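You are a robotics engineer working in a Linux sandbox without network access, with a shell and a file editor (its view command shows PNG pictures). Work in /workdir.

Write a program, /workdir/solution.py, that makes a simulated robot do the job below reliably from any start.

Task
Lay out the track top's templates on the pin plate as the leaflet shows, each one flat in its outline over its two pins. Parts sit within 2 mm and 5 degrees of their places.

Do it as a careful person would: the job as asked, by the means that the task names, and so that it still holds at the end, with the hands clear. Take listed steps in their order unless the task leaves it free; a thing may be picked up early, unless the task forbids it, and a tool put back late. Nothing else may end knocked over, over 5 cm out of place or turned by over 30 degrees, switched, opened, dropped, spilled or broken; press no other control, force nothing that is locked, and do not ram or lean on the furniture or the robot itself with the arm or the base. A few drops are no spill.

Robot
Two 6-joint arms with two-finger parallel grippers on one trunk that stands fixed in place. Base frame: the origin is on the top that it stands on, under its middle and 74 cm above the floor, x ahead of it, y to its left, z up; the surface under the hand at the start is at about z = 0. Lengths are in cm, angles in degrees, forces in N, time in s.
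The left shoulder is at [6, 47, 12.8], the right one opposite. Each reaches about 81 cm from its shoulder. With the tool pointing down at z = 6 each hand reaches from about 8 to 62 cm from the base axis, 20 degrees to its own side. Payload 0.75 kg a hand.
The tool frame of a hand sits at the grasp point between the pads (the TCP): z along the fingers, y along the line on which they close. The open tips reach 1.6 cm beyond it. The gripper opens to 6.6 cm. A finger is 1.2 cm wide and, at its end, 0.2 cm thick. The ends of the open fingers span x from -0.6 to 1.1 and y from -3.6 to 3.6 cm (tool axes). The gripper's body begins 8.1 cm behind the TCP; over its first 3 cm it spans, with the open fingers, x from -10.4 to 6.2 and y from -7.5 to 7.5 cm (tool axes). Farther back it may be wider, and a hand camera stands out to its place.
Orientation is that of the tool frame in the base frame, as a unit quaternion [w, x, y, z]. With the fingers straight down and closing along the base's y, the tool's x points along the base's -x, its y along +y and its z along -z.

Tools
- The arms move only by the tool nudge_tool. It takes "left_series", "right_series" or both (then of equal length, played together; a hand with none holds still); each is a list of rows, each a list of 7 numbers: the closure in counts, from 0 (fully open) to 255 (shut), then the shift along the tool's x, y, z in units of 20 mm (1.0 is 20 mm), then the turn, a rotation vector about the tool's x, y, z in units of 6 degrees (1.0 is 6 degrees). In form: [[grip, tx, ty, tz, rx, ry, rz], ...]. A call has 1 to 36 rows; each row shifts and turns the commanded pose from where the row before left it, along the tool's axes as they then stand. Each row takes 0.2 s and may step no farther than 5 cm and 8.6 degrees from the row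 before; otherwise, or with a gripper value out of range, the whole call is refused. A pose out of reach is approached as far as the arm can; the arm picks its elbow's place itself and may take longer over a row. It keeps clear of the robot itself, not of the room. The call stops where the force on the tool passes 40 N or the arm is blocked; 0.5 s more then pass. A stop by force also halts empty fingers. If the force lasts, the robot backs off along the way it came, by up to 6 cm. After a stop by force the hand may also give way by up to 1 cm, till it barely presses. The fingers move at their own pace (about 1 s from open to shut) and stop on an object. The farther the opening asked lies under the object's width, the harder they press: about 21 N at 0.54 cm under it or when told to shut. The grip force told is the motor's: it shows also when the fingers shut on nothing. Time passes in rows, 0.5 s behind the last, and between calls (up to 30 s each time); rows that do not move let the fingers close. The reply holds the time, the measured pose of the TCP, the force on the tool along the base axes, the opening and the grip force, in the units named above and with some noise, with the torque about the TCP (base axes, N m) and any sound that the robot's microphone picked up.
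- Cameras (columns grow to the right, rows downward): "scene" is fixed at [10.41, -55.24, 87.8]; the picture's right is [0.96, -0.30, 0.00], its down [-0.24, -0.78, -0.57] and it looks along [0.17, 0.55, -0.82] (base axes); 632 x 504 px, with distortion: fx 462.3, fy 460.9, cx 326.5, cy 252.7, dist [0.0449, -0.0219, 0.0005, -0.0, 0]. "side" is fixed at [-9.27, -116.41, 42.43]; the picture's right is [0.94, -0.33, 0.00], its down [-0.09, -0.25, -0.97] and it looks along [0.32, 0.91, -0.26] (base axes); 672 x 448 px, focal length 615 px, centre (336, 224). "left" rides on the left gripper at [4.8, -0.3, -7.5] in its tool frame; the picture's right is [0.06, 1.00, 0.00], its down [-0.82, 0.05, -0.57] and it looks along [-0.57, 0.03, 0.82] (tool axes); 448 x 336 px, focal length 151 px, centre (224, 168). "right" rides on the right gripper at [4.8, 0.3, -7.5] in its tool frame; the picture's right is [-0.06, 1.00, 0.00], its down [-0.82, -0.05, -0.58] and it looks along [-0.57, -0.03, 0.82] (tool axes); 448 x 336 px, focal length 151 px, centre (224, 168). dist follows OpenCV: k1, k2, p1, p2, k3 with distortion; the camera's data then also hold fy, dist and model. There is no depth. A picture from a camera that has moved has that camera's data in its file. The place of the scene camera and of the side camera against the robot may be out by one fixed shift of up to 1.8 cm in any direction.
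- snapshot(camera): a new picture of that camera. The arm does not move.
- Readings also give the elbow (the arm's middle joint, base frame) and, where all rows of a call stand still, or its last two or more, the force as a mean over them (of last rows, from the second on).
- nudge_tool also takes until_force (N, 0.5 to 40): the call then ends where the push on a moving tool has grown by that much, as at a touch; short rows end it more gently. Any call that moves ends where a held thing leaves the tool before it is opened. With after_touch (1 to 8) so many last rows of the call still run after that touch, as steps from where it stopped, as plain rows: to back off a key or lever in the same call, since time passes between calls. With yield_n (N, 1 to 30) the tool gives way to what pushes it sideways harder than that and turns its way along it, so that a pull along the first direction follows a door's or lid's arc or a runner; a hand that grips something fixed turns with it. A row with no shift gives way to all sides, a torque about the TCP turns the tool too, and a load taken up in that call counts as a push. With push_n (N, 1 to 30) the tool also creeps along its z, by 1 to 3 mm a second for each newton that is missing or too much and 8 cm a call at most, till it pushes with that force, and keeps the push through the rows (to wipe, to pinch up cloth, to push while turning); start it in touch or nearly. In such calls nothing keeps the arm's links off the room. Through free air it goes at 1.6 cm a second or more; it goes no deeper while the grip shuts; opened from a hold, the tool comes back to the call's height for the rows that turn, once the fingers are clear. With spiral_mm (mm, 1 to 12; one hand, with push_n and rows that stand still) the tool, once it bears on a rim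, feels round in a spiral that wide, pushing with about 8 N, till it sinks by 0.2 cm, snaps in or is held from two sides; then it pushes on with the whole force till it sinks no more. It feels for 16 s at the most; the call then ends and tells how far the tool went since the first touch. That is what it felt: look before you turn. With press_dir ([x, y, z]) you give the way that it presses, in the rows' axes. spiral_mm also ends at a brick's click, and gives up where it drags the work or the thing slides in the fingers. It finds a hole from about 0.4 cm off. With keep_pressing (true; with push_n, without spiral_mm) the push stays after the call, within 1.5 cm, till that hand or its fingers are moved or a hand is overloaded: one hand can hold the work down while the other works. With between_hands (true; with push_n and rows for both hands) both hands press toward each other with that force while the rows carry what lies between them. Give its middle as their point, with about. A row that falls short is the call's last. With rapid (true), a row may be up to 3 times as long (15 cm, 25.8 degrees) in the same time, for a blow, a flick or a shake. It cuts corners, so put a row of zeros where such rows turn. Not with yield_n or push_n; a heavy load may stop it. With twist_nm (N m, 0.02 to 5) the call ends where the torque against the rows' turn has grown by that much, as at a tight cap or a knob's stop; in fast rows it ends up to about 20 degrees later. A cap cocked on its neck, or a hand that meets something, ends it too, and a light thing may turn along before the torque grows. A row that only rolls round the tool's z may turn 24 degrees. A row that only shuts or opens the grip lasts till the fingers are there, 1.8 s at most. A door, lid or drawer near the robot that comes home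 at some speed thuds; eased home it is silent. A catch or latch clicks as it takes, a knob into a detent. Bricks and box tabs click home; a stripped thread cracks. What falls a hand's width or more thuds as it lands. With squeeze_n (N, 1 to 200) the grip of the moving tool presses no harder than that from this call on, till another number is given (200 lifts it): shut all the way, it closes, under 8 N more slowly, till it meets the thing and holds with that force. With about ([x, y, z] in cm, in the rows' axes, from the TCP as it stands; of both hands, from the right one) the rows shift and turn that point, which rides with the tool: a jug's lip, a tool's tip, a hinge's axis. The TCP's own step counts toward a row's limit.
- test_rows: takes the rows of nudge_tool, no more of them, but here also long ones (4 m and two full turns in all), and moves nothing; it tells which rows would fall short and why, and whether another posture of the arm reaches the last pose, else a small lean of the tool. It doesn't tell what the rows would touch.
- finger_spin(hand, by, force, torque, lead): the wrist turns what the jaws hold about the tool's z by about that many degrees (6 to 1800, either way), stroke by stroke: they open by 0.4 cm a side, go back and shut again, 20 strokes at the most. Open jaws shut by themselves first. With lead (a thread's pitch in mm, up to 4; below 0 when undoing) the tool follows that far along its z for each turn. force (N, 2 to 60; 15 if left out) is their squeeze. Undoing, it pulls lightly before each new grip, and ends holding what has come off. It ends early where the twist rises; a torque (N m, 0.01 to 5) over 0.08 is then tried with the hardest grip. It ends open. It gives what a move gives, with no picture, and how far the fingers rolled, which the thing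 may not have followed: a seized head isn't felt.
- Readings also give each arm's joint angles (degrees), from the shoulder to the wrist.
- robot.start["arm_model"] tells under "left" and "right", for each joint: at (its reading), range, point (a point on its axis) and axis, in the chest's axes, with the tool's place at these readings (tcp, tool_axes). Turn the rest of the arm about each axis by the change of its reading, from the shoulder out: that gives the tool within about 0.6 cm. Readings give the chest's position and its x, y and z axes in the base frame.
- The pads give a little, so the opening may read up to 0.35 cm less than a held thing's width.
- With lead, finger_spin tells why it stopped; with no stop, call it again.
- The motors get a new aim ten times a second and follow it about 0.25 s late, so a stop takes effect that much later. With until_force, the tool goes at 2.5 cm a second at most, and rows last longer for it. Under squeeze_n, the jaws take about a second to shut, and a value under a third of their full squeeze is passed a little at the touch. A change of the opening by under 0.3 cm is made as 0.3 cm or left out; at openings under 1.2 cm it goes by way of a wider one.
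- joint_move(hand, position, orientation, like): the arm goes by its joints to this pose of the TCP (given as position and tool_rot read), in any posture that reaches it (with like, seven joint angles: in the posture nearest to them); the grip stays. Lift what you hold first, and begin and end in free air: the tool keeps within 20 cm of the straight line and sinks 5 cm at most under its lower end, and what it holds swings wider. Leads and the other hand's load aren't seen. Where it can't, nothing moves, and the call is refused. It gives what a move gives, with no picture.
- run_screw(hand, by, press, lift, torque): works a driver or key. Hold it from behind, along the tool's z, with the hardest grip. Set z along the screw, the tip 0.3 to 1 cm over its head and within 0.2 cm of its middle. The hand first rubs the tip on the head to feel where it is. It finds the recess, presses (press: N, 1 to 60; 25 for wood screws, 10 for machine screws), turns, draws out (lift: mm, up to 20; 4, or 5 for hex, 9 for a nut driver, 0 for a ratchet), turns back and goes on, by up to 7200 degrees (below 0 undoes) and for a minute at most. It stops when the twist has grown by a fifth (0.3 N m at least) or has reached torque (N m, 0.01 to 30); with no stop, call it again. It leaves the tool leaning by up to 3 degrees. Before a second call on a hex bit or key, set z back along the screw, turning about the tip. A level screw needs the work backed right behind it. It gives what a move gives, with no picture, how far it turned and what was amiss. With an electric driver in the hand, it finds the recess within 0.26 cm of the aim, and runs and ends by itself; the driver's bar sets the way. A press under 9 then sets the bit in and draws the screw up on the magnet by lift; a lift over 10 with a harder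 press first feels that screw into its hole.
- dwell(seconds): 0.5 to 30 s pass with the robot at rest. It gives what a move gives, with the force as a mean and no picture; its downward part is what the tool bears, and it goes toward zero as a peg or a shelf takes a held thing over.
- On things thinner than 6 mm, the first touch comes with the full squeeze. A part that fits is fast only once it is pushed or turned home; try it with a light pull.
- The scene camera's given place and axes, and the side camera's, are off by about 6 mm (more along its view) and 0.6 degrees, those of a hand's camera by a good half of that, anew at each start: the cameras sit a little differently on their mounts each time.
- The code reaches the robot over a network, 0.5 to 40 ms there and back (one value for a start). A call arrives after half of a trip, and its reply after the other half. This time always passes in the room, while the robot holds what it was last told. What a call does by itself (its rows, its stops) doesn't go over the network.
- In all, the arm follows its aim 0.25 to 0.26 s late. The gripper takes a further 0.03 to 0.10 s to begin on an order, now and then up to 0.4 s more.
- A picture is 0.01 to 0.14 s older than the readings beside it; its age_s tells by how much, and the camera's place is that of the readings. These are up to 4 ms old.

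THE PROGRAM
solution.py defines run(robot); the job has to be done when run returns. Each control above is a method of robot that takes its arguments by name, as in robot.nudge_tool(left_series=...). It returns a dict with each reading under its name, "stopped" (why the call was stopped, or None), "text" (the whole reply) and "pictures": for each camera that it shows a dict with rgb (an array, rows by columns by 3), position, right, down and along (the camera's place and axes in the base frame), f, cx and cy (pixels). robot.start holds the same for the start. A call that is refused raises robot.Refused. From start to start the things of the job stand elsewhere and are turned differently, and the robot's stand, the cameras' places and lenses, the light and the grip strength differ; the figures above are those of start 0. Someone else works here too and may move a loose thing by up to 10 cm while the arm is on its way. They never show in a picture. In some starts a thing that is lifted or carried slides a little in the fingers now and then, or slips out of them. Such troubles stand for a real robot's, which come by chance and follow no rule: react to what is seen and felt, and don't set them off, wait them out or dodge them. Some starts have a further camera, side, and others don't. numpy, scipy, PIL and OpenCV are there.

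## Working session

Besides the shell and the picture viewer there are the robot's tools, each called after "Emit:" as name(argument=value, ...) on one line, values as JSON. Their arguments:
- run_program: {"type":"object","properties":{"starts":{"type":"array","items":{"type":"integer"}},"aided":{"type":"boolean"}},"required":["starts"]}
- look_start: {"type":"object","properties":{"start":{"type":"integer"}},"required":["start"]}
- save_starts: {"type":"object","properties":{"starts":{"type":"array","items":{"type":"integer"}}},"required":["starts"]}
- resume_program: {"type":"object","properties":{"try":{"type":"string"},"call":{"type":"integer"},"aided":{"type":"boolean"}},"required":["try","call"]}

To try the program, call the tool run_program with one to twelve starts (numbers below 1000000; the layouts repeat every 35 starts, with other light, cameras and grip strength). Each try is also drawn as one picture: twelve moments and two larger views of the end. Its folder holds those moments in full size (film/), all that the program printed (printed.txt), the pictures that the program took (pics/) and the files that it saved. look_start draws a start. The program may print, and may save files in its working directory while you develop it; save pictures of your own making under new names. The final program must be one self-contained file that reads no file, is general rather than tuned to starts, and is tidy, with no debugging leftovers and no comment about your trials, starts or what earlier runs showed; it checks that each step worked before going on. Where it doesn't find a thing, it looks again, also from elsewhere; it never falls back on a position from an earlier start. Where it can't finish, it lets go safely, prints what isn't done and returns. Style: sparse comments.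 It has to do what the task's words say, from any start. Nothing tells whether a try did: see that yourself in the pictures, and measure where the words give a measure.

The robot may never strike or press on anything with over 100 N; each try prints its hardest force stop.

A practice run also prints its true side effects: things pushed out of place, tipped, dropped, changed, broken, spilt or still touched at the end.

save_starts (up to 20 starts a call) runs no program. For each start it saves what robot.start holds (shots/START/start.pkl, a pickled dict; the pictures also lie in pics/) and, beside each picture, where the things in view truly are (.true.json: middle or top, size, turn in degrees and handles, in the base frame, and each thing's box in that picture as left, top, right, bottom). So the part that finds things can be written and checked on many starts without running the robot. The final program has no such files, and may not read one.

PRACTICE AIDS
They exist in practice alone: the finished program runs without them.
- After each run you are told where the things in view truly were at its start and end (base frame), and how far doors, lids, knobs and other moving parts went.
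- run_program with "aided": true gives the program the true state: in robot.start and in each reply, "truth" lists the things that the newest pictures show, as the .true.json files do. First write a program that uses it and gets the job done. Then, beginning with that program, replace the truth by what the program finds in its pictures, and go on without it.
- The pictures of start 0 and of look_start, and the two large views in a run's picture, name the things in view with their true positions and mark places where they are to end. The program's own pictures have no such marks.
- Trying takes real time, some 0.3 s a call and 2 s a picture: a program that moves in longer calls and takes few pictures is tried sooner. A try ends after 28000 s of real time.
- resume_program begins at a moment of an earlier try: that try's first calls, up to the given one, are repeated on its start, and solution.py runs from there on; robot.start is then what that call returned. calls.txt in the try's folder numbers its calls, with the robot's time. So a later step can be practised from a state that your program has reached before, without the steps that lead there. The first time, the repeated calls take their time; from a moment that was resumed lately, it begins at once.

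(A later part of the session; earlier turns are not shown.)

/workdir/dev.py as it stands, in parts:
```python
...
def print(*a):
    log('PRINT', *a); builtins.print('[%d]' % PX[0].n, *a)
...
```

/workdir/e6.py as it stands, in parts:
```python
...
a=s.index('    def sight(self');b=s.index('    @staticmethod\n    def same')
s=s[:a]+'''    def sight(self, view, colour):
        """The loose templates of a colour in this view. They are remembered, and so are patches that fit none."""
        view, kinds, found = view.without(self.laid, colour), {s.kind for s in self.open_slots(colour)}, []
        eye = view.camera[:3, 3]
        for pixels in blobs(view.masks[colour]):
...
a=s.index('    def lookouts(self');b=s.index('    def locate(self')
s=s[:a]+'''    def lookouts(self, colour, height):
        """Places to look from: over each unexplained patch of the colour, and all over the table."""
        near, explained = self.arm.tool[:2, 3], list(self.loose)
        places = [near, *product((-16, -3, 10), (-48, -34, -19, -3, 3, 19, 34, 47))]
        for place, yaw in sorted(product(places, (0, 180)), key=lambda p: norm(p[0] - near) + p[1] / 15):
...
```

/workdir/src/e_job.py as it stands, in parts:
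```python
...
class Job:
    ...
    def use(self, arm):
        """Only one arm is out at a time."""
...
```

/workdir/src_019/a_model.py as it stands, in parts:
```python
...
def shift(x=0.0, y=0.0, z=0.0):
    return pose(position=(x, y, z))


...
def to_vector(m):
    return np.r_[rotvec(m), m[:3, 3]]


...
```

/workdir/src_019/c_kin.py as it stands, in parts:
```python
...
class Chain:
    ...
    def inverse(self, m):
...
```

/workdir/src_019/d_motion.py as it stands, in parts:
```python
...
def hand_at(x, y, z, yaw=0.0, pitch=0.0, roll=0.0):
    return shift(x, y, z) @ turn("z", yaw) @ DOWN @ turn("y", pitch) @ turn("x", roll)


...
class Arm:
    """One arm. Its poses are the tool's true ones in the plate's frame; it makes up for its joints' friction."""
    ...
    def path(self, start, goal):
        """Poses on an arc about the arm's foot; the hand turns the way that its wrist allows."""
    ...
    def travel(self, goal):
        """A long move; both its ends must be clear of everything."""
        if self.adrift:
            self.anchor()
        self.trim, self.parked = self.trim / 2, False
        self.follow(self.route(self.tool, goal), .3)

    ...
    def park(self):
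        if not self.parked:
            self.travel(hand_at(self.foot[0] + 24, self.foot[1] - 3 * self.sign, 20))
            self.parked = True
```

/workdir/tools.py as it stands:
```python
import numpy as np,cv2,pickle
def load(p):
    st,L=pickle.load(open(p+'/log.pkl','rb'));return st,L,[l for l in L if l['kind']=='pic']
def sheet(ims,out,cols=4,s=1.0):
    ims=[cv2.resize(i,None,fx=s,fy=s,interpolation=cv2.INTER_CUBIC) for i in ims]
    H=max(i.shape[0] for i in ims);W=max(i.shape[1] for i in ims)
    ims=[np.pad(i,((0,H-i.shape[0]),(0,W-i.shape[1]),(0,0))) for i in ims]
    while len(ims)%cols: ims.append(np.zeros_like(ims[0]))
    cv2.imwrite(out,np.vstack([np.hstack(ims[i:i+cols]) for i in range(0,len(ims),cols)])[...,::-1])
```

```bash
cd /workdir && ls runs/020_start2126 && sed -n 115,165p runs/020_start2126/calls.txt && cat runs/020_start2126/printed.txt | head -40 && cat dev.py build.sh
```

```text
calls.txt
film
film.png
pics
printed.txt
solution.py
115 166.8 s snapshot
116 167.8 s nudge_tool
117 167.9 s snapshot
118 168.9 s nudge_tool
119 169.8 s nudge_tool
120 170.8 s nudge_tool
121 171.7 s nudge_tool
122 172.7 s nudge_tool
123 172.7 s snapshot
124 176.0 s nudge_tool
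125 176.1 s snapshot
126 177.4 s nudge_tool
127 177.5 s snapshot
128 178.6 s nudge_tool
129 179.8 s nudge_tool
130 180.9 s nudge_tool
131 181.9 s nudge_tool
132 182.8 s nudge_tool
133 184.0 s nudge_tool
134 184.9 s nudge_tool
135 186.0 s nudge_tool
136 190.1 s nudge_tool
137 190.1 s snapshot
138 191.5 s nudge_tool
139 191.6 s snapshot
140 192.8 s nudge_tool
141 193.9 s nudge_tool
142 194.8 s nudge_tool
143 195.8 s nudge_tool
144 196.7 s nudge_tool
145 197.9 s nudge_tool
146 199.0 s nudge_tool
147 200.2 s nudge_tool
148 205.7 s nudge_tool
149 205.8 s snapshot
150 207.0 s nudge_tool
151 207.0 s snapshot
152 208.2 s nudge_tool
153 209.4 s nudge_tool
154 210.5 s nudge_tool
155 211.7 s nudge_tool
156 212.8 s nudge_tool
157 213.9 s nudge_tool
158 215.1 s nudge_tool
159 216.2 s nudge_tool
160 224.0 s nudge_tool
161 224.1 s snapshot
162 225.5 s nudge_tool
163 225.5 s snapshot
164 226.7 s nudge_tool
165 227.9 s nudge_tool
the fingers missed the right front
the fingers missed the right front
the fingers missed the right front
the fingers missed the right front
the fingers missed the right front
the fingers missed the right front
the fingers missed the right front
the fingers missed the right front
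the fingers missed the right front
the fingers missed the right front
the fingers missed the right front
the fingers missed the right front
the fingers missed the right front
the fingers missed the right front
the right front is out of reach
the right front is out of reach
the right front is out of reach
the right front is out of reach
the right front is out of reach
the right front is out of reach
the right front is out of reach
the right front is out of reach
the fingers missed the right front
the right front is out of reach
Not laid: right front, inner sleeve, outer sleeve, right hood, left hood, first pocket, second pocket, hem band, collar


# ======== development hooks
import pickle, time, traceback
np.set_printoptions(precision=2, suppress=True, linewidth=200)
REC = []
def strip(r):
    r = dict(r); r['pictures'] = {c: {k: v for k, v in p.items() if k != 'rgb'} for c, p in (r.get('pictures') or {}).items()}
    if not r.get('stopped'): r['text'] = ''
    return r
class Proxy:
    def __init__(s, robot):
        s.robot = robot; s.start = robot.start; s.Refused = robot.Refused; s.t = 0; s.n = 0; s.truth = None
        REC.append(('start', None, strip(robot.start)))
    def __getattr__(s, name):
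        def call(**k):
            try: r = getattr(s.robot, name)(**k)
            except s.robot.Refused as e:
                REC.append((name, k, str(e))); print('REFUSED', name, e); raise
            s.n += 1; s.t = r.get('t', s.t)
            REC.append((name, k, strip(r)))
            if r.get('stopped'): log('STOPPED', r['stopped'])
            return r
        return call
PX = [None]
import io, builtins
LOG = io.StringIO()
def log(*a): builtins.print('[%d %.0fs]' % (PX[0].n, PX[0].t), *a, file=LOG)
def print(*a):
    log('PRINT', *a); builtins.print('[%d]' % PX[0].n, *a)
def brief(m): return '%s yaw %.1f tilt %.1f' % (m[:3, 3], heading(m), tilt(m))
def wrap(cls, name, after=None, before=None):
    f = getattr(cls, name)
    def g(s, *a, **k):
        if before: before(s, *a, **k)
        r = f(s, *a, **k)
        if after: after(r, s, *a, **k)
        return r
    setattr(cls, name, g)
wrap(Calibration, 'learn', before=lambda s, r, q, f: log('learn', JOB[0].arm.side, f.inliers, '%.2f' % f.share, (f.pose - s.camera(r, q))[:3, 3]))
wrap(Job, 'survey', after=lambda r, s: [log('loose', x.kind, brief(x.pose), '%.0f' % x.weight) for x in s.loose] + [log('leaflet', s.arm.leaflet[[0, -1]])])
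JOB = [None]
wrap(Job, '__init__', after=lambda r, s, *a: JOB.__setitem__(0, s))
DATA = []
def note(tag, view, **k):
    i = max(i for i, r in enumerate(REC) if r[0] == 'snapshot'); r = REC[i][2]
    DATA.append(dict(tag=tag, pic=next(iter(r['pictures'].values())), truth=r.get('truth'), call=i, shot=sum(x[0] == 'snapshot' for x in REC), camera=view.camera.copy(), laid=[s.name for s in JOB[0].laid], **k))
wrap(Job, 'plan', after=lambda p, s, x: log('plan', x.kind, brief(x.pose), '%.0f' % x.weight, '-> %.2f' % p.cost, p.arm.side, 'gyaw %.0f lean %.0f' % (heading(p.grasp @ DOWN), np.degrees(np.arcsin(p.grasp[2, 0]))), p.slot.name if p.slot else 'REST ' + brief(p.target)))
wrap(Job, 'pick', after=lambda r, s, x, g: log('picked width %.2f' % s.arm.width, to_vector(g @ s.arm.load.pose)[3:]))
wrap(Job, 'sight', after=lambda r, s, v, c: note('sight', v, colour=c, found=[tuple(x) for x in r]))
TG = [None]
wrap(Job, 'seat', before=lambda s, t: TG.__setitem__(0, t), after=lambda r, s, t: (TG.__setitem__(0, None), log('seated', to_vector(inv(t) @ s.arm.tool @ s.arm.load.pose)[3:], 'F', REC[-1][2].get(s.arm.side + '_force'))))
LAST = {}
_fh = fit_held
def fit_held(view, kind, start, *a):
    LAST['held'] = _fh(view, kind, start, *a); note('held', view, kind=kind, start=start, args=a); return LAST['held']
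def _meas(r, s, *a, **k):
    arm = s.arm; kind, held = LAST['load']; e = to_vector(inv(held) @ arm.load.pose); score, f = LAST['held']
    slid = 'slid %.2f %.1f fit %d %.2f %.2f' % (norm(e[3:]), np.degrees(norm(e[:3])), f.inliers, f.share, score) + (' %s %s' % (e[3:], np.degrees(e[:3]).round(1)) if norm(e[3:]) > .25 else '')
    if TG[0] is not None:
        p = arm.swing(arm.holding(r), TG[0][2, 3] + PIN_HEIGHT - r[2, 3]) @ r; d = to_vector(inv(TG[0]) @ p)
        log('  aim z %.2f' % (r[2, 3] - PLATE_Z), 'at', d[3:5], np.degrees(d[:3]).round(1), 'miss %.2f' % hole_miss(kind, p, TG[0]), slid)
    else: log('  meas', slid)
wrap(Job, 'measure', after=_meas, before=lambda s, *a, **k: LAST.__setitem__('load', s.arm.load))
wrap(Job, 'recover', before=lambda s: (TG.__setitem__(0, None), log('RECOVER', s.arm.side, s.arm.width, brief(s.arm.tool))))
BL = [None]
wrap(Job, 'line_up', before=lambda s, t: (BL.__setitem__(0, None), log('  lineup')), after=lambda r, s, t: BL.__setitem__(0, r))
def _push(r, arm, goal, touching=False):
    if BL[0] is not None and TG[0] is not None and arm.load:
        m = arm.tool @ arm.load.pose; d = to_vector(inv(BL[0]) @ m)
        log('  push %.2f' % (inv(BL[0]) @ goal @ arm.load.pose)[2, 3], d[3:], 'h %.2f' % hole_height(arm.load.kind, m, BL[0]), REC[-1][2].get(arm.side + '_force'))
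wrap(Arm, 'approach', after=_push)
_ft = fit_template
FITS = []
def fit_template(view, kind, *a, **k):
    f = _ft(view, kind, *a, **k); FITS[:] = FITS[-1:] + [(view, kind, f)]; return f
def _laid(r, s, v, slot, *a):
    f = FITS[0][2]; d = to_vector(inv(slot_pose(slot)) @ v.camera @ f.pose); note('laid', v, slot=slot.name)
    log('is_laid', slot.name, r, d[3:], np.degrees(d[:3]).round(1), '%d %.2f' % f[2:], 'r %.2f %.2f' % tuple(rating(*x) for x in FITS))
wrap(Job, 'is_laid', after=_laid)
_run = run
def run(robot):
    PX[0] = Proxy(robot)
    try: _run(PX[0])
    except Exception as e: log(traceback.format_exc()); print('CRASH', repr(e)[:200])
    finally:
        pickle.dump(REC, open('rec.pkl', 'wb')); pickle.dump(DATA, open('notes.pkl', 'wb')); open('log.txt', 'w').write(LOG.getvalue())
wrap(Job, 'scan', before=lambda s, a, spot: log('scan', a.side, brief(spot)) if s.surveyed else None)
wrap(Job, 'survey', after=lambda r, s: [log('glimpse', x.kind, x.pose[:2, 3]) for x in s.glimpses if not any(same(x, l) for l in s.loose)])
#!/bin/bash
cd /workdir; cat src/*.py > solution.py
if [ "$1" != final ]; then cat dev.py $2 >> solution.py; fi
python3 -c "import ast;ast.parse(open('solution.py').read())"
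```

```bash
cd /workdir && cat src/b_vision.py
```

```text
# ---------------------------------------------------------------- vision

Fit = namedtuple("Fit", "pose info inliers share")
BLEED = .35


def sample(image, pixels, method=cv2.INTER_LINEAR):
    pixels = np.asarray(pixels, np.float32)
    return cv2.remap(image, pixels[..., 0], pixels[..., 1], method, borderMode=cv2.BORDER_REPLICATE)


class View:
    """One picture of a hand camera, white-balanced and sorted into colours."""

    def __init__(self, picture):
        self.focal = picture["f"]
        self.centre = np.array([picture["cx"], picture["cy"]]) - .5
        u, _, v = np.linalg.svd(np.array([picture["right"], picture["down"], picture["along"]]).T)
        self.read = pose(u @ v, picture["position"])
        self.camera = None
        raw = picture["rgb"].astype(np.float32)
        self.size = np.array(raw.shape[1::-1])
        top = raw.max(2)
        grey = raw[(raw.min(2) > .67 * top) & (top > .45 * np.percentile(top, 90))]
        white = np.median(grey / grey.mean(1, keepdims=True), 0) * np.percentile(grey.mean(1), 60)
        self.rgb = (raw / white).astype(np.float32)
        hue, saturation, value = cv2.split(cv2.cvtColor(cv2.GaussianBlur(self.rgb, (0, 0), .6), cv2.COLOR_RGB2HSV))
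        hue = np.where(hue > 300, hue - 360, hue)
        vivid = saturation * value > .075
        self.masks = {name: ((hue > low) & (hue < high) & (saturation > least) & vivid).astype(np.uint8)
                      for name, (low, high, least) in COLOURS.items()}
        self.coloured = (vivid & (saturation > .26)).astype(np.uint8)
        dark = ((value < .42) & (self.coloured == 0)).astype(np.uint8)
        self.dark = cv2.morphologyEx(dark, cv2.MORPH_OPEN, np.ones((5, 5), np.uint8))
        light = np.log(self.rgb.mean(2) + .05)
        closed = cv2.morphologyEx(light, cv2.MORPH_CLOSE, np.ones((5, 5), np.uint8))
        pale = cv2.erode(((closed > -.55) & (self.coloured == 0)).astype(np.uint8), np.ones((3, 3), np.uint8))
        self.lines = (closed - light) * pale
        self.pale = pale

    def project(self, points):
        return points[..., :2] / np.maximum(points[..., 2:], .5) * self.focal + self.centre

    def inside(self, points, border=4):
        pixels = self.project(points)
        return (points[..., 2] > 2) & np.all((pixels > border) & (pixels < self.size - 1 - border), -1)

    def on_plane(self, pixels, z):
        rays = np.c_[(pixels - self.centre) / self.focal, np.ones(len(pixels))] @ self.camera[:3, :3].T
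        return self.camera[:3, 3] + rays * (z - self.camera[2, 3]) / np.minimum(rays[:, 2:], -.05)

    def without(self, slots, colour):
        """A copy that is blind where the templates of this colour lie in these slots."""
        covered = np.zeros_like(self.dark)
        for slot in slots:
            corners = apply(inv(self.camera) @ slot_pose(slot), at_height(KINDS[slot.kind].outline, THICK * .7))
            if KINDS[slot.kind].colour == colour and corners[:, 2].min() > 1:
                cv2.fillPoly(covered, [np.int32(self.project(corners))], 1)
        covered = cv2.dilate(covered, np.ones((5, 5), np.uint8))
        view = copy(self)
        view.dark, view.masks = self.dark | covered, {colour: self.masks[colour] & ~covered}
        return view

    def chroma(self, colour):
        """How much of one hue each pixel holds; blind to the shading of grey things."""
        low, high, _ = COLOURS[colour]
        axis = cv2.cvtColor(np.float32([[[(low + high) / 2 % 360, 1, 1]]]), cv2.COLOR_HSV2RGB)[0, 0]
        axis -= axis.mean()
        return self.rgb @ (axis / norm(axis))

    def across(self, image, m, points, directions, reach):
        """Profiles of an image across the projected edges."""
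        seen = apply(m, points)
        pixels = self.project(seen)
        tangent = self.project(seen + .01 * directions @ m[:3, :3].T) - pixels
        tangent /= norm(tangent, axis=1)[:, None] + 1e-12
        normal = np.c_[-tangent[:, 1], tangent[:, 0]]
        offsets = np.arange(-reach, reach + .01, .5)
        grid = pixels[:, None] + normal[:, None] * offsets[None, :, None]
        profiles = sum(sample(image, grid + k * tangent[:, None]) for k in (-.7, 0, .7)) / 3
        return pixels, normal, offsets, profiles.astype(np.float32), self.inside(seen)


def nearest_peak(response, offsets, least):
    """For each row: whether it has a peak, and the place of the one nearest to its middle."""
    middle = response[:, 1:-1]
    peaks = (middle > response[:, :-2]) & (middle >= response[:, 2:]) & (middle > least)
    best = np.argmin(np.where(peaks, abs(offsets[1:-1]), 99), 1)
    rows = np.arange(len(response))
    a, b, c = (response[rows, best + k] for k in range(3))
    return peaks[rows, best], offsets[best + 1] + .25 * (a - c) / np.minimum(a - 2 * b + c, -1e-9)


def line_marks(view, m, lines, reach):
    """Where the printed lines lie in the picture: points, pixels, normals, sigmas and the number sought."""
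    points, directions = lines
    pixels, normal, offsets, profiles, ok = view.across(view.lines, m, points, directions, reach + 1)
    for side in (-2, 0, 2):
        ok &= sample(view.pale, (pixels + side * normal)[None], cv2.INTER_NEAREST)[0] > 0
    found, offset = nearest_peak(cv2.GaussianBlur(profiles, (5, 1), 1.0), offsets, .09)
    found &= ok
    return (points[found], (pixels + normal * offset[:, None])[found], normal[found],
            np.full(found.sum(), .25), ok.sum())


def leaflet_evidence(view):
    """For each drawing and each place of the leaflet: how much of the drawing's colour shows there."""
    window = np.array(list(product(np.linspace(-1, 1, 5), np.linspace(-1.2, 1.8, 7))))
    evidence = []
    for colour, y, z in DRAWINGS:
        y, z = np.broadcast_arrays(LEAFLET_PLACES[:, None] + y + window[:, 0], z + window[:, 1])
        seen = apply(inv(view.camera), np.stack([LEAFLET_X + LEAFLET_SLOPE * z, y, z], -1))
        hits = sample(view.masks[colour], view.project(seen), cv2.INTER_NEAREST) * view.inside(seen)
        evidence.append(np.minimum(2 * hits.mean(1), 1))
    return np.array(evidence)


def template_edges(kind, eye, held):
    """Edges of a template's coloured face as seen from the eye; the colour lies on their left."""
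    spec = KINDS[kind]
    p, d = along_edges(spec.outline, .22)
    points, directions = at_height(p, THICK), at_height(d, 0)
    to_eye = eye - points
    side = np.maximum(np.sum(to_eye * np.cross(directions, (0, 0, 1)), 1), 0) / norm(to_eye, axis=1)
    points[side > 0, 2] = THICK * .5
    parts = [(points, directions, .25 + 1.5 * side, np.zeros(len(p)))]
    angles = np.arange(8) * np.pi / 4
    ring = at_height(np.c_[np.cos(angles), np.sin(angles)], 0)
    for x in spec.holes:
        parts.append((ring * HOLE_RADIUS + (x, 0, THICK), np.cross(ring, (0, 0, 1)), np.full(8, .25), np.ones(8)))
    corners = handle_corners(kind)
    rays = corners - eye
    shadow = (eye + rays * (THICK - eye[2]) / np.minimum(rays[:, 2:], -.1))[:, :2].astype(np.float32)
    hull = cv2.convexHull(shadow, clockwise=True, returnPoints=False)[:, 0]
    p, d = along_edges(corners[hull], .25, .2)
    parts.append((p, d, np.full(len(p), .7), np.full(len(p), 2)))
    points, directions, sigma, group = (np.concatenate(column) for column in zip(*parts))
    rays = points - eye
    flat = eye + rays * (THICK - eye[2]) / np.minimum(rays[:, 2:], -.1)
    behind_handle = np.array([cv2.pointPolygonTest(shadow[hull], (x, y), True) > -.15 for x, y, _ in flat])
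    outline = np.float32(spec.outline)
    on_face = np.array([cv2.pointPolygonTest(outline, (x, y), True) > .3 for x, y, _ in flat])
    keep = np.where(group == 2, on_face & (not held), ~behind_handle)
    return points[keep], directions[keep], sigma[keep], group[keep]


def template_marks(view, m, kind, reach, held=False):
    """Where a template's edges lie in the picture, in the form of line_marks."""
    colour = KINDS[kind].colour
    points, directions, sigma, group = template_edges(kind, inv(m)[:3, 3], held)
    pixels, normal, offsets, profiles, ok = view.across(view.chroma(colour), m, points, directions, reach + 1.5)

    def probe(mask, offset):
        return sample(mask, (pixels + normal * np.reshape(offset, (-1, 1)))[None], cv2.INTER_NEAREST)[0] > 0

    fall = -np.gradient(cv2.GaussianBlur(profiles, (7, 1), 1.2), axis=1)
    found, offset = nearest_peak(fall[:, 1:-1], offsets[1:-1], np.maximum(.012, .4 * fall.max(1, keepdims=True)))
    rim = group == 0
    ok &= (group == 2) | ~probe(view.dark, -2.5)
    ok &= ~(rim & probe(view.dark, 3))
    found &= ok & probe(view.masks[colour], offset - 2)
    found &= ~(rim & (probe(view.dark, offset + 3) | probe(view.masks[colour], offset + 3)))
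    beside_other = rim & probe(view.coloured, 3) & ~probe(view.masks[colour], 3)
    sigma = np.where(beside_other, 2 * sigma, sigma)
    return (points[found], (pixels + normal * offset[:, None])[found], normal[found], sigma[found],
            np.sum(found | (ok & ~beside_other)))


def fit_pose(view, marks, start, pivot, prior, reaches):
    """Refines a thing's pose in the camera. The prior and the result's info are about the pivot's axes.

    Blur shifts all edges of a thing alike, outward or inward; that shift is fitted too.
    """
    m, back, bleed = start, inv(pivot), 0.0
    prior = block_diag(prior, BLEED ** -2)
    for reach in reaches:
        points, pixels, normals, sigma, sought = marks(m, reach)
        if len(points) < 6:
            return Fit(m, np.zeros((6, 6)), 0, 0.0)
        for _ in range(3):
            seen = apply(m, points)
            error = np.sum((pixels - view.project(seen)) * normals, 1) - bleed
            slope = np.c_[normals, -np.sum(normals * seen[:, :2], 1) / seen[:, 2]] * view.focal / seen[:, 2:]
            slope = slope @ pivot[:3, :3]
            jacobian = np.c_[np.cross(apply(back, seen), slope), slope, np.ones(len(seen))]
            weight = sigma ** -2.0 / (1 + (error / np.maximum(.25 * reach, 1.3 * sigma)) ** 2)
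            info = jacobian.T @ (jacobian * weight[:, None])
            drift = np.r_[to_vector(back @ m @ inv(start) @ pivot), bleed]
            step = np.linalg.solve(info + prior, jacobian.T @ (weight * error) - prior @ drift)
            m, bleed = pivot @ from_vector(step[:6]) @ back @ m, bleed + step[6]
    inliers = int(np.sum(abs(error) < .3 + 1.3 * sigma))
    return Fit(m, info[:6, :6], inliers, inliers / max(sought, 1))


def fit_plate(view, camera, lines, prior, reaches):
    """The fit's pose is the camera's, in the plate's frame."""
    fit = fit_pose(view, lambda m, reach: line_marks(view, m, lines, reach), inv(camera), np.eye(4), prior, reaches)
    return fit._replace(pose=inv(fit.pose))


def search_plate(view, camera, travel):
    """Finds the plate from a camera pose that is out by several degrees and by up to travel."""
    lines, scale = printed_lines(SLOTS), 3.0
    half = PLATE_HALF + travel
    grid = np.stack(np.meshgrid(*(np.arange(-h, h, 1 / scale) for h in half), [PLATE_Z], indexing="ij"), -1)[:, :, 0]
    model = np.zeros(np.int32(2 * PLATE_HALF * scale), np.float32)
    np.add.at(model, tuple(np.int32(np.round((lines[0][:, :2] + PLATE_HALF) * scale)).T), 1)
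    model = cv2.GaussianBlur(model, (0, 0), 1) - cv2.GaussianBlur(model, (0, 0), 3)
    ink = cv2.GaussianBlur(np.minimum(view.lines, .25) * (view.lines > .07), (0, 0), 1.3)
    ink[[0, -1]] = ink[:, [0, -1]] = 0
    guesses = []
    for angles in product((-6, -3, 0, 3, 6), (-6, -3, 0, 3, 6), np.arange(-9, 10, 2.25)):
        guess = pose(rot(np.radians(angles)) @ camera[:3, :3], camera[:3, 3])
        scores = cv2.matchTemplate(sample(ink, view.project(apply(inv(guess), grid))), model, cv2.TM_CCORR)
        offset = np.array(np.unravel_index(scores.argmax(), scores.shape)) / scale - travel
        guesses.append((scores.max(), shift(*-offset) @ guess))
    guesses.sort(key=lambda g: -g[0])
    fits = [fit_plate(view, g, lines, spread(3, 1), (5, 4, 3, 3, 2, 1.5, 1.5)) for _, g in guesses[:6]]
    return max(fits, key=lambda f: f.inliers)


def fit_template(view, kind, start, prior, reaches, held=False):
    """The fit's pose is the template's, in the camera's frame."""
    return fit_pose(view, lambda m, reach: template_marks(view, m, kind, reach, held), start,
                    start @ shift(z=THICK), prior, reaches)


def rating(view, kind, fit):
    """How well a fit explains the picture: the share of edges found times the overlap with its colour."""
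    outline = view.project(apply(fit.pose, at_height(KINDS[kind].outline, THICK * .6)))
    low = np.clip(outline.min(0) - 12, 0, view.size - 2).astype(int)
    high = np.clip(outline.max(0) + 12, low + 1, view.size).astype(int)
    window = np.s_[low[1]:high[1], low[0]:high[0]]
    drawn = np.zeros((high - low)[::-1], np.uint8)
    cv2.fillPoly(drawn, [np.int32((outline - low) * 8)], 1, shift=3)
    handle = cv2.convexHull(np.int32((view.project(apply(fit.pose, handle_corners(kind))) - low) * 8))
    cv2.fillPoly(drawn, [handle], 0, shift=3)
    mask = view.masks[KINDS[kind].colour][window] & cv2.dilate(drawn, np.ones((9, 9), np.uint8))
    drawn &= 1 - view.dark[window]
    return fit.share * np.sum(drawn & mask) / max(np.sum(drawn | mask), 1)


def fit_held(view, kind, start, settled):
    """Rating and fit of a template in the fingers. A settled one keeps its pose unless it has clearly slid."""
    fit = fit_template(view, kind, start, spread(.1, .01), (3, 2, 1.5), True)
    best, margin = (rating(view, kind, fit), fit), .08 if settled else -.04
    prior = spread((.7, .8 if settled else 2.2, .8), (.2, .12, .3))
    for along, down in product((0, -.5, .5), (0, -.45, -.9)):
        fit = fit_template(view, kind, start @ shift(along, 0, down), prior, (5, 4, 3, 2, 1.5, 1.5), True)
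        score = rating(view, kind, fit)
        best, margin = (score, fit) if score > best[0] + margin else best, .08
        if best[0] > .65:
            break
    return best


def on_plate(point, margin=0.0):
    return bool(np.all(abs(point[:2]) < PLATE_HALF + margin))


def ground_level(point, margin):
    """Height of the plate, board or table at this place."""
    if on_plate(point, margin):
        return PLATE_Z
    return BOARD_Z if np.all((point[:2] > BOARD_LOW - margin) & (point[:2] < BOARD_HIGH + margin)) else 0.0


def resting(view, kind, fit):
    """A template's pose, brought forward along the line of sight where the fit has it sunk into the ground."""
    m, outline = view.camera @ fit.pose, at_height(KINDS[kind].outline, 0)
    sunk = max(ground_level(p, -.6) - p[2] for p in apply(m, np.vstack([outline * .2, outline * .5])))
    sight = view.camera[:3, 3] - m[:3, 3]
    return shift(*sight * np.clip(sunk, 0, .6) / sight[2]) @ m


def blobs(mask):
    """Pixels of each patch that is large enough to be part of a template."""
    joined = cv2.morphologyEx(mask, cv2.MORPH_CLOSE, np.ones((3, 3), np.uint8))
    count, labels, stats, _ = cv2.connectedComponentsWithStats(joined)
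    return [np.argwhere(labels == i)[:, ::-1].astype(float) for i in range(1, count) if stats[i, 4] >= 25]


def recognise(view, kinds, pixels):
    """Score, kind and fit of the template that explains a patch best; the kinds share one colour."""
    colour = KINDS[min(kinds)].colour
    middle = view.on_plane(pixels.mean(0)[None], BOARD_Z)[0]
    z = ground_level(middle, .5)
    points = view.on_plane(pixels, z + THICK)[:, :2]
    middle = (points.min(0) + points.max(0)) / 2
    scale, half = 4.0, 8.5
    steps = np.arange(-half, half, 1 / scale)
    grid = np.stack(np.meshgrid(steps + middle[0], steps + middle[1], [z + THICK], indexing="ij"), -1)[:, :, 0]
    mask = view.masks[colour].astype(np.float32)
    evidence = np.where(view.dark > 0, 0, 2 * mask - 1).astype(np.float32)
    evidence[[0, -1]] = evidence[:, [0, -1]] = 0
    evidence = np.pad(sample(evidence, view.project(apply(inv(view.camera), grid))), 8, constant_values=-.5)
    results = []
    for kind in sorted(kinds):
        guesses = []
        for yaw in range(0, 360, 10):
            outline = apply(turn("z", yaw), at_height(KINDS[kind].outline, 0))[:, 1::-1]
            stamp = np.zeros((53, 53), np.uint8)
            cv2.fillPoly(stamp, [np.int32((outline * scale + 26) * 16)], 255, cv2.LINE_AA, 4)
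            scores = cv2.matchTemplate(evidence, np.float32(stamp), cv2.TM_CCORR)
            place = middle + (np.array(np.unravel_index(scores.argmax(), scores.shape)) + 18) / scale - half
            guesses.append((scores.max(), yaw, place))
        peaks = [g for i, g in enumerate(guesses) if g[0] >= max(guesses[i - 1][0], guesses[(i + 1) % 36][0])]
        for _, yaw, place in sorted(peaks, key=lambda g: -g[0])[:4]:
            start = inv(view.camera) @ shift(*place, z) @ turn("z", yaw)
            fit = fit_template(view, kind, start, spread((5, 5, 10), (1, 1, .2)), (4, 4, 3, 3, 2, 2))
            results.append((rating(view, kind, fit), kind, fit))
    return max(results, key=lambda r: r[0])
```

```bash
cd /workdir && cat > solution.py <<'EOF'
def run(robot):
    s = robot.start
    print(s['text'][:1800])
    for k in range(3):
        rows = [[100, 0, 0, .7, 0, 0, 0], [100, 0, 0, 0, 0, 0, 0]]
        try:
            print('TEST', robot.test_rows(left_series=rows)['text'][:500])
        except Exception as e:
            print('refused', e)
        r = robot.nudge_tool(left_series=rows)
        print(r['left_position'], r['left_tool_rot'], r['left_force'], r['left_joint angles'], r['stopped'])
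    print(r['text'][:1500])
EOF
```

```text
(no output)
```

Emit:
resume_program(try="020_start2126", call=126, aided=true)

```text
start 2126: the program ran to its end; ended at 180 s after 6 calls; force stops 0; side effects: none; picture: runs/022_start2126/film.png
truly, at the start (base frame, cm): back template middle [13.8, 23.9, 1.7], turned -54.0 degrees; left front template middle [19.8, -20.9, 1.9], turned 120.0 degrees; right front template middle [15.3, 35.7, 1.9], turned 105.0 degrees; sleeve template middle [38.2, 21.9, 1.9], turned 95.0 degrees; sleeve template middle [20.1, -34.2, 1.9], turned -146.0 degrees; left hood template middle [34.0, -21.8, 1.9], turned -80.0 degrees; right hood template middle [39.4, 35.1, 1.9], turned 131.0 degrees; pocket template middle [48.4, 39.0, 1.6], turned 94.0 degrees; pocket template middle [30.0, -30.1, 1.9], turned -172.0 degrees; collar template middle [46.5, -31.7, 1.9], turned -144.0 degrees; hem band template middle [40.0, 10.6, 1.9], turned 17.0 degrees; lay plan board middle [31.2, 0.5, 0.5], turned -90.0 degrees; pin plate middle [26.0, 0.5, 1.9], turned -90.0 degrees; lay plan leaflet middle [59.0, -1.7, 13.3], turned -91.0 degrees
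truly, at the end (base frame, cm): back template middle [29.8, 6.6, 3.1], turned -90.0 degrees; left front template middle [29.8, 12.7, 3.1], turned -90.0 degrees; right front template middle [15.3, 35.7, 1.9], turned 105.0 degrees; sleeve template middle [38.2, 21.9, 1.9], turned 95.0 degrees; sleeve template middle [20.1, -34.2, 1.9], turned -146.0 degrees; left hood template middle [34.0, -21.8, 1.9], turned -80.0 degrees; right hood template middle [39.4, 35.1, 1.9], turned 130.0 degrees; pocket template middle [48.4, 39.0, 1.6], turned 93.0 degrees; pocket template middle [30.0, -30.1, 1.9], turned -172.0 degrees; collar template middle [46.5, -31.7, 1.9], turned -144.0 degrees; hem band template middle [40.0, 10.6, 1.9], turned 17.0 degrees; ribbon reel middle [31.7, -71.0, 1.0], turned -75.0 degrees; pin plate middle [26.0, 0.5, 1.9], turned -90.0 degrees; lay plan board middle [31.2, 0.5, 0.5], turned -90.0 degrees
t: 177.4
left_position: [16.15, 34.87, 7.99]
left_tool_rot: [-0.165, -0.144, 0.976, -0.019]
left_force: [0.5, -0.1, 1.2]
left_ft_torque: [0.01, 0.05, -0.03]
left_gripper_width: 3.3
left_finger_force: 0.1
left_joint angles: [32.3, -22.4, 0.0, 144.5, 14.8, 71.7, 42.7]
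left_elbow: [1.01, 50.19, 42.78]
left hand out of reach, approached as far as the arm can: row 1 (row 1: the arm would meet the robot's body; short by 1.0 cm and 0.0 degrees)
right_position: [29.34, -43.86, 20.07]
right_tool_rot: [-0.005, -0.038, 0.999, 0.011]
right_force: [0.8, 0.0, 0.0]
right_ft_torque: [0.03, -0.04, -0.02]
right_gripper_width: 6.61
right_finger_force: 0.0
right_joint angles: [6.6, -22.9, 0.0, 118.1, 1.3, 85.3, 2.1]
right_elbow: [-0.1, -47.7, 42.83]
left joints allow a turn about the tool's z of: [210.0, -130.0]
chest position: [0.01, -0.01, 12.82]
chest axes: [[1.0, 0.0, 0.0], [0.0, 1.0, 0.0], [0.0, 0.0, 1.0]]
TEST every row is in reach
[15.78, 34.88, 6.69] [-0.163, -0.146, 0.976, -0.018] [0.8, 0.4, 2.0] [33.1, -21.3, 0.0, 146.6, 15.1, 68.3, 42.7] None
TEST every row is in reach
[15.36, 34.69, 5.5] [-0.163, -0.146, 0.976, -0.019] [0.6, 1.2, 2.3] [34.2, -19.9, 0.0, 148.4, 15.8, 65.0, 42.7] None
TEST left hand would fall short: row 1 (row 1: the arm would meet the robot's body; short by 1.4 cm and 0.0 degrees; no clear posture reaches the last pose from here; it does with the tool turned by [7.0, 13.0, -3.0] degrees about the base axes)
[15.34, 34.7, 5.49] [-0.164, -0.146, 0.975, -0.02] [0.8, 0.9, 2.7] [34.2, -19.9, 0.0, 148.4, 15.8, 65.0, 42.7] None
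t: 180.1
left_position: [15.34, 34.7, 5.49]
left_tool_rot: [-0.164, -0.146, 0.975, -0.02]
left_force: [0.8, 0.9, 2.7]
left_ft_torque: [0.12, 0.08, -0.05]
left_gripper_width: 4.0
left_finger_force: 0.1
left_joint angles: [34.2, -19.9, 0.0, 148.4, 15.8, 65.0, 42.7]
left_elbow: [2.21, 49.6, 43.01]
left hand out of reach, approached as far as the arm can: row 1 (row 1: the arm would meet the robot's body; short by 1.4 cm and 0.0 degrees)
right_position: [29.34, -43.86, 20.07]
right_tool_rot: [-0.005, -0.038, 0.999, 0.011]
right_force: [1.1, -0.4, -0.6]
right_ft_torque: [-0.01, -0.03, -0.02]
right_gripper_width: 6.61
right_finger_force: 0.1
right_joint angles: [6.6, -22.9, 0.0, 118.1, 1.3, 85.3, 2.1]
right_elbow: [-0.2, -47.68, 42.78]
left joints allow a turn about the tool's z of: [0.0, -20.0]
chest position: [0.01, -0.01, 12.82]
chest axes: [[1.0, 0.0, 0.0], [0.0, 1.0, 0.0], [0.0, 0.0, 1.0]]
```

```bash
cd /workdir && cat > t40.py <<'EOF'
import pickle,glob,collections
keys=collections.Counter()
for f in sorted(glob.glob('runs/*/rec.pkl')):
    R=pickle.load(open(f,'rb'))
    hits=[]
    for i,(n,k,r) in enumerate(R):
        if isinstance(r,dict):
            keys.update(r.keys())
            for key in r:
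                if 'reach' in key or 'short' in key: hits.append((i,key[:30],str(r[key])[:100]))
    if hits: print(f,len(hits),hits[:2])
print(keys)
EOF
python3 t40.py; cat t10.py lib.py
```

```text
runs/010_start13/rec.pkl 1 [(447, 'right hand out of reach, appro', 'row 11 (row 11: joint 4 at its end (1 is at the shoulder); short by 0.4 cm and 4.0 degrees)')]
Counter({'stopped': 22518, 'text': 22518, 'truth': 22518, 'pictures': 22518, 't': 15244, 'left_position': 15244, 'left_tool_rot': 15244, 'left_force': 15244, 'left_ft_torque': 15244, 'left_gripper_width': 15244, 'left_finger_force': 15244, 'left_joint angles': 15244, 'left_elbow': 15244, 'right_position': 15244, 'right_tool_rot': 15244, 'right_force': 15244, 'right_ft_torque': 15244, 'right_gripper_width': 15244, 'right_finger_force': 15244, 'right_joint angles': 15244, 'right_elbow': 15244, 'chest position': 15244, 'chest axes': 15244, "left joints allow a turn about the tool's z of": 8606, 'taken': 7274, "right joints allow a turn about the tool's z of": 6387, 'left_mean force': 1591, 'right_mean force': 1591, 'stops so far': 351, 'hardest press of base, trunk or arm so far': 74, 'arm_model': 48, 'stopped in row 1 (right hand)': 23, 'stopped in row 2 (left hand)': 8, 'stopped in row 3 (left hand)': 5, 'the left upper arm leant on something, up to 24 N': 4, 'the left upper arm leant on something, up to 14 N': 4, 'the left upper arm leant on something, up to 29 N': 3, 'the left upper arm leant on something, up to 10 N': 3, 'the left upper arm leant on something, up to 15 N': 3, 'the left upper arm leant on something, up to 31 N': 3, 'the left upper arm leant on something, up to 37 N': 3, 'stopped (left hand)': 3, 'the left upper arm leant on something, up to 12 N': 3, 'the left upper arm leant on something, up to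 51 N': 3, 'the left upper arm leant on something, up to 23 N': 3, 'the left upper arm leant on something, up to 22 N': 3, 'the left upper arm leant on something, up to 21 N': 2, 'the left upper arm leant on something, up to 30 N': 2, 'the left upper arm leant on something, up to 52 N': 2, 'the left upper arm leant on something, up to 42 N': 2, 'the left upper arm leant on something, up to 43 N': 2, 'the left upper arm leant on something, up to 17 N': 2, 'the left upper arm leant on something, up to 35 N': 2, 'the left upper arm leant on something, up to 38 N': 2, 'the left upper arm leant on something, up to 40 N': 2, 'the left upper arm leant on something, up to 5 N': 2, 'stopped in row 3 (right hand)': 1, 'right hand out of reach, approached as far as the arm can': 1, 'stopped in row 12 (right hand)': 1, 'the left upper arm leant on something, up to 74 N': 1, 'stopped in row 14 (left hand)': 1, 'the left upper arm leant on something, up to 53 N': 1, 'the left upper arm leant on something, up to 18 N': 1, 'the left upper arm leant on something, up to 8 N': 1, 'the left upper arm leant on something, up to 34 N': 1, 'the left upper arm leant on something, up to 19 N': 1, 'the left upper arm leant on something, up to 33 N': 1, 'the left upper arm leant on something, up to 28 N': 1, 'the left upper arm leant on something, up to 56 N': 1, 'the left upper arm leant on something, up to 6 N': 1, 'the left upper arm leant on something, up to 25 N': 1, 'the left upper arm leant on something, up to 50 N': 1, 'the left upper arm leant on something, up to 27 N': 1, 'the left upper arm leant on something, up to 54 N': 1, 'the left upper arm leant on something, up to 9 N': 1, 'the left upper arm leant on something, up to 26 N': 1, 'stopped in row 2 (right hand)': 1})
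from lib import *
import json,sys
class R: pass
def things(n):
    T={}
    for f in glob.glob(f'shots/{n}/pics/*.true.json'):
        for t in json.load(open(f))['things']: T[(t['name'],tuple(t['centre']))]=t
    return list(T.values())
def poses(n):
    T=things(n);P=[t for t in T if 'pin plate' in t['name']][0]['centre'];out=[]
    for t in T:
        if 'template' not in t['name']: continue
        k=t['name'][:-9];x,y,z=np.array(t['centre'])-(P[0],P[1],0)
        d={(1,0):BOARD_HIGH[0]-x,(-1,0):x-BOARD_LOW[0],(0,1):BOARD_HIGH[1]-y,(0,-1):y-BOARD_LOW[1]}
        o=np.array(min(d,key=lambda q:abs(d[q])))
        m=shift(x,y,z)@pose(rot(np.radians(t['tilt'])*np.array([-o[1],o[0],0])))@turn('z',t['yaw']+(-90 if k=='collar' else 90))@shift(z=-1)
        out.append(Sighting(k,m,100))
    return P,out
if __name__=='__main__':
  tot=0
  for n in range(35):
    r=R();r.start=pickle.load(open(f'shots/{n}/start.pkl','rb'));j=Job(r);P,j.loose=poses(n)
    for a in j.arms: a.calibration.values[12:14]=-np.array(P[:2])
    ly=[t for t in things(n) if 'leaflet' in t['name']][0]['centre'][1]-P[1]
    for a in j.arms: a.leaflet=np.array([ly-1,ly+1])
    s='';t0=time.time()
    while j.open_slots():
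        c=j.candidates(colour_of(j.open_slots()[0]))
        if not c: s+=' MISSING';break
        p=j.plan(c[0]);sl=j.choose_slot(c[0])
        if p.slot is None: tot+=1
        if p.cost>2.6: s+=' | %s %.1f %s%s(%.0f,%.0f) t%.0f g%.0f/%.0f'%(c[0].kind,p.cost,p.arm.side[0],'' if p.slot else '*',*c[0].pose[:2,3],tilt(c[0].pose),heading(p.grasp@DOWN),np.degrees(np.arcsin(p.grasp[2,0])))
        j.forget(c[0]);j.laid.append(sl)
    print(n,'%.0fs'%(time.time()-t0),s)
  print('relays',tot)
import glob
for f in sorted(glob.glob('/workdir/src/[a-e]_*.py')): exec(compile(open(f).read(),f,'exec'))
import pickle,time
from tools import *
np.set_printoptions(precision=2,suppress=True,linewidth=200)
def draw(view,kind,m,s=4,pad=25,box=None):
    im=np.clip(view.rgb*170,0,255).astype(np.uint8)
    o=view.project(apply(m,at_height(KINDS[kind].outline,THICK)))
    lo=np.clip(o.min(0)-pad,0,view.size-20).astype(int);hi=np.clip(o.max(0)+pad,lo+10,view.size).astype(int)
    im=cv2.resize(im[lo[1]:hi[1],lo[0]:hi[0]],None,fx=s,fy=s,interpolation=cv2.INTER_CUBIC)
    f=lambda p:np.int32(((p-lo+.5)*s-.5)*16)
    cv2.polylines(im,[f(o)],True,(255,255,255),1,cv2.LINE_AA,4)
    c=view.project(apply(m,handle_corners(kind)))
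    for idx in([0,2,6,4],[1,3,7,5]): cv2.polylines(im,[f(c[idx])],True,(0,255,255),1,cv2.LINE_AA,4)
    pts,pix,n,sg,_=template_marks(view,m,kind,2)
    for p in pix: cv2.circle(im,tuple(f(p).tolist()),20,(255,0,255) if KINDS[kind].colour not in('red','pink','purple') else (0,255,0),-1,cv2.LINE_AA,4)
    return im
SL={s.name:s for s in SLOTS}
def data(*pats):
    import os
    from see import picmap
    out=[]
    for p in pats:
        for r in sorted(glob.glob('/workdir/runs/'+p+'*')):
            if os.path.exists(r+'/data.pkl'): out+=pickle.load(open(r+'/data.pkl','rb'))
            elif os.path.exists(r+'/notes.pkl'):
                f=list(picmap(r).values());out+=[dict(d,run=r,file=f[d['shot']-1]) for d in pickle.load(open(r+'/notes.pkl','rb'))]
    return out
def view_of(d):
    v=View(dict(d['pic'],rgb=cv2.imread(d['file'])[...,::-1]));v.camera=d['camera'];return v
```

```bash
cd /workdir && cat src/a_model.py src/b_vision.py src/c_kin.py src/d_motion.py > solution.py && cat >> solution.py <<'EOF'

import pickle
def run(robot):
    rng = np.random.default_rng(1)
    out = []
    for side in ("left", "right"):
        arm = Arm(robot, side)
        arm.calibration.values[12:] = 0
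        s = arm.sign
        home = hand_at(6 + 22, s * (47 - 14), 14)
        arm.travel(home)
        for i in range(900 if side == "left" else 500):
            r, az = rng.uniform(9, 23), np.radians(rng.uniform(-95, 25)) * s
            m = hand_at(6 + r * np.cos(az), 47 * s + r * np.sin(az), rng.uniform(1.2, 4) if i % 3 else rng.uniform(4, 16), rng.uniform(-180, 180), rng.uniform(-32, 32), rng.normal(0, 4))
            q = arm.chain.inverse(m)
            if np.any(q < arm.chain.limits[:, 0] + 2) or np.any(q > arm.chain.limits[:, 1] - 2):
                continue
            cur, rows = arm.command, []
            for p in arm.path(cur, m)[::-4][::-1]:
                st = to_vector(inv(cur) @ p); cur = p
                rows.append([0, *(st[3:] / 2).tolist(), *(np.degrees(st[:3]) / 6).tolist()])
            try:
                rep = robot.test_rows(**{side + "_series": rows})
                out.append((side, m, q, len(rows), rep["text"]))
            except robot.Refused as e:
                out.append((side, m, q, len(rows), "REFUSED " + str(e)))
        arm.park()
    print({k: str(v)[:80] for k, v in rep.items()})
    pickle.dump(out, open("map.pkl", "wb"))
EOF
```

```text
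(no output)
```

Emit:
run_program(starts=[26], aided=true)

```text
start 26: the program ran to its end; ended at 17 s after 1338 calls; force stops 0; side effects: none; picture: runs/023_start26/film.png
truly, at the start (base frame, cm): back template middle [13.8, 23.9, 1.7], turned -54.0 degrees; left front template middle [19.8, -20.9, 1.9], turned 120.0 degrees; right front template middle [15.3, 35.7, 1.9], turned 105.0 degrees; sleeve template middle [38.2, 21.9, 1.9], turned 95.0 degrees; sleeve template middle [20.1, -34.2, 1.9], turned -146.0 degrees; left hood template middle [34.0, -21.8, 1.9], turned -80.0 degrees; right hood template middle [39.4, 35.0, 1.9], turned 130.0 degrees; pocket template middle [48.4, 39.0, 1.6], turned 94.0 degrees; pocket template middle [30.0, -30.1, 1.9], turned -172.0 degrees; collar template middle [46.5, -31.7, 1.9], turned -144.0 degrees; hem band template middle [40.0, 10.6, 1.9], turned 17.0 degrees; lay plan board middle [31.2, 0.5, 0.5], turned -90.0 degrees; pin plate middle [26.0, 0.5, 1.9], turned -90.0 degrees; lay plan leaflet middle [59.0, -1.7, 13.3], turned -91.0 degrees
truly, at the end (base frame, cm): back template middle [13.8, 23.9, 1.7], turned -54.0 degrees; left front template middle [19.8, -20.9, 1.9], turned 120.0 degrees; right front template middle [15.3, 35.7, 1.9], turned 105.0 degrees; sleeve template middle [38.2, 21.9, 1.9], turned 95.0 degrees; sleeve template middle [20.1, -34.2, 1.9], turned -146.0 degrees; left hood template middle [34.0, -21.8, 1.9], turned -80.0 degrees; right hood template middle [39.4, 35.0, 1.9], turned 130.0 degrees; pocket template middle [48.4, 39.0, 1.6], turned 94.0 degrees; pocket template middle [30.0, -30.1, 1.9], turned -172.0 degrees; collar template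 middle [46.5, -31.7, 1.9], turned -144.0 degrees; hem band template middle [40.0, 10.6, 1.9], turned 17.0 degrees; ribbon reel middle [31.7, -71.0, 1.0], turned -75.0 degrees
{'stopped': 'None', 'text': 'every row is in reach', 'every row is in reach': '', 'truth': "[{'name': 'back template', 'centre': [13.8, 23.9, 1.7], 'size': [7.6, 9.6, 2.0],", 'pictures': '{}'}
```

```bash
cd /workdir && cat > t41.py <<'EOF'
from lib import *
import re,collections
D=pickle.load(open('runs/023_start26/map.pkl','rb'))
c=collections.Counter(re.sub(r'[-\d.]+','N',d[4])[:210] for d in D)
for k,v in c.most_common(14): print(v,k)
EOF
python3 t41.py; python3 -c "
import pickle
s=pickle.load(open('/workdir/shots/26/start.pkl','rb'));print(s['arm_model']['left'])"
```

```text
718 every row is in reach
132 left hand would fall short: row N (row N: the arm would meet the robot's body; short by N cm and N degrees; no clear posture reaches the last pose from here; it does with the tool turned by [N, N, N] degrees ab
126 left hand would fall short: row N (row N: the arm would meet the robot's body; short by N cm and N degrees; no clear posture reaches the last pose from here)
105 left hand would fall short: row N, N (row N: the arm would meet the robot's body; short by N cm and N degrees; no clear posture reaches the last pose from here)
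73 right hand would fall short: row N (row N: the arm would meet the robot's body; short by N cm and N degrees; no clear posture reaches the last pose from here; it does with the tool turned by [N, N, N] degrees a
71 right hand would fall short: row N (row N: the arm would meet the robot's body; short by N cm and N degrees; no clear posture reaches the last pose from here)
56 right hand would fall short: row N, N (row N: the arm would meet the robot's body; short by N cm and N degrees; no clear posture reaches the last pose from here)
18 left hand would fall short: row N, N, N (row N: the arm would meet the robot's body; short by N cm and N degrees; no clear posture reaches the last pose from here)
9 left hand would fall short: row N, N (row N: the arm would meet the robot's body; short by N cm and N degrees; no clear posture reaches the last pose from here; it does with the tool turned by [N, N, N] degrees
9 right hand would fall short: row N, N, N (row N: the arm would meet the robot's body; short by N cm and N degrees; no clear posture reaches the last pose from here)
9 right hand would fall short: row N, N (row N: the arm would meet the robot's body; short by N cm and N degrees; no clear posture reaches the last pose from here; it does with the tool turned by [N, N, N] degree
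3 left hand would fall short: row N, N, N (row N: the arm would meet the robot's body; short by N cm and N degrees; no clear posture reaches the last pose from here; it does with the tool turned by [N, N, N] degr
1 left hand would fall short: row N (row N: the arm would meet the robot's body; short by N cm and N degrees; another posture of the arm reaches the last pose)
1 right hand would fall short: row N, N (row N: the arm would meet the robot's body; short by N cm and N degrees; another posture of the arm reaches the last pose)
{'at': [48.84, -4.06, 0.0, 80.32, 0.04, 104.38, 48.78], 'range': [[-175.0, 175.0], [-104.0, 70.0], [0.0, 0.0], [2.0, 178.0], [-175.0, 175.0], [-105.0, 126.0], [-175.0, 175.0]], 'point': [[6.0, 47.0, -4.8], [6.0, 47.0, 0.0], [6.0, 47.0, 0.0], [8.51, 44.13, 30.35], [21.3, 29.5, 35.1], [27.69, 22.19, 37.48], [27.61, 22.27, 27.0]], 'axis': [[0.0, 0.0, -1.0], [0.7529, 0.6581, 0.0], [0.0, 0.0, 0.0], [0.7529, 0.6581, 0.0], [-0.6393, 0.7314, -0.2376], [0.753, 0.658, -0.0007], [0.0079, -0.008, 0.9999]], 'slides': [False, False, False, False, False, False, False], 'tcp': [27.54, 22.35, 17.5], 'tool_axes': [[-1.0, 0.0005, 0.0071], [0.0005, 1.0, 0.008], [-0.0071, 0.008, -0.9999]]}
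```

View /workdir/start0/pics/000_side.png

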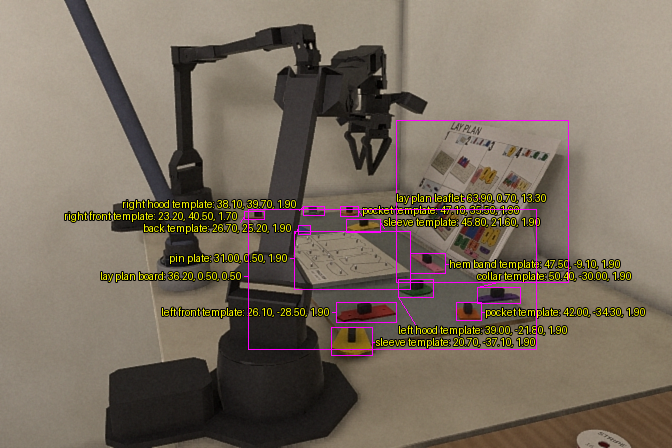

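```bash
cd /workdir && cat > t41.py <<'EOF'
from lib import *
import re,collections
import matplotlib; matplotlib.use('Agg'); import matplotlib.pyplot as plt
D=pickle.load(open('runs/023_start26/map.pkl','rb'))
D=[d for d in D if 'in reach' in d[4] or 'no clear' in d[4]]
M=np.array([shift(-6,-47 if d[0]=='left' else 47)@d[1] for d in D]);Q=np.array([d[2] for d in D]);ok=np.array(['in reach' in d[4] for d in D])
r=norm(M[:,:2,3],axis=1)
rad=M[:,:2,3]/r[:,None]
yaw=np.degrees(np.arctan2(rad[:,0]*M[:,1,0]-rad[:,1]*M[:,0,0],(rad*M[:,:2,0]).sum(1)))
W=M[:,:3,3]-10*M[:,:3,2]; rb=norm(W[:,:2],axis=1)
fig,ax=plt.subplots(2,2,figsize=(14,10))
c=np.where(ok,'g','r')
ax[0,0].scatter(yaw,rb,c=c,s=8);ax[0,0].set_title('yaw vs body radius')
ax[0,1].scatter(r,rb,c=c,s=8);ax[0,1].set_title('tcp radius vs body radius')
ax[1,0].scatter(Q[:,1],Q[:,2],c=c,s=8);ax[1,0].set_title('q2 q3')
ax[1,1].scatter(r,M[:,2,3],c=c,s=8);ax[1,1].set_title('r z')
plt.tight_layout();plt.savefig('v/a.png',dpi=80)
EOF
python3 t41.py
```

```text
Traceback (most recent call last):
  File "/workdir/t41.py", line 3, in <module>
    import matplotlib; matplotlib.use('Agg'); import matplotlib.pyplot as plt
    ^^^^^^^^^^^^^^^^^
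ModuleNotFoundError: No module named 'matplotlib'
```

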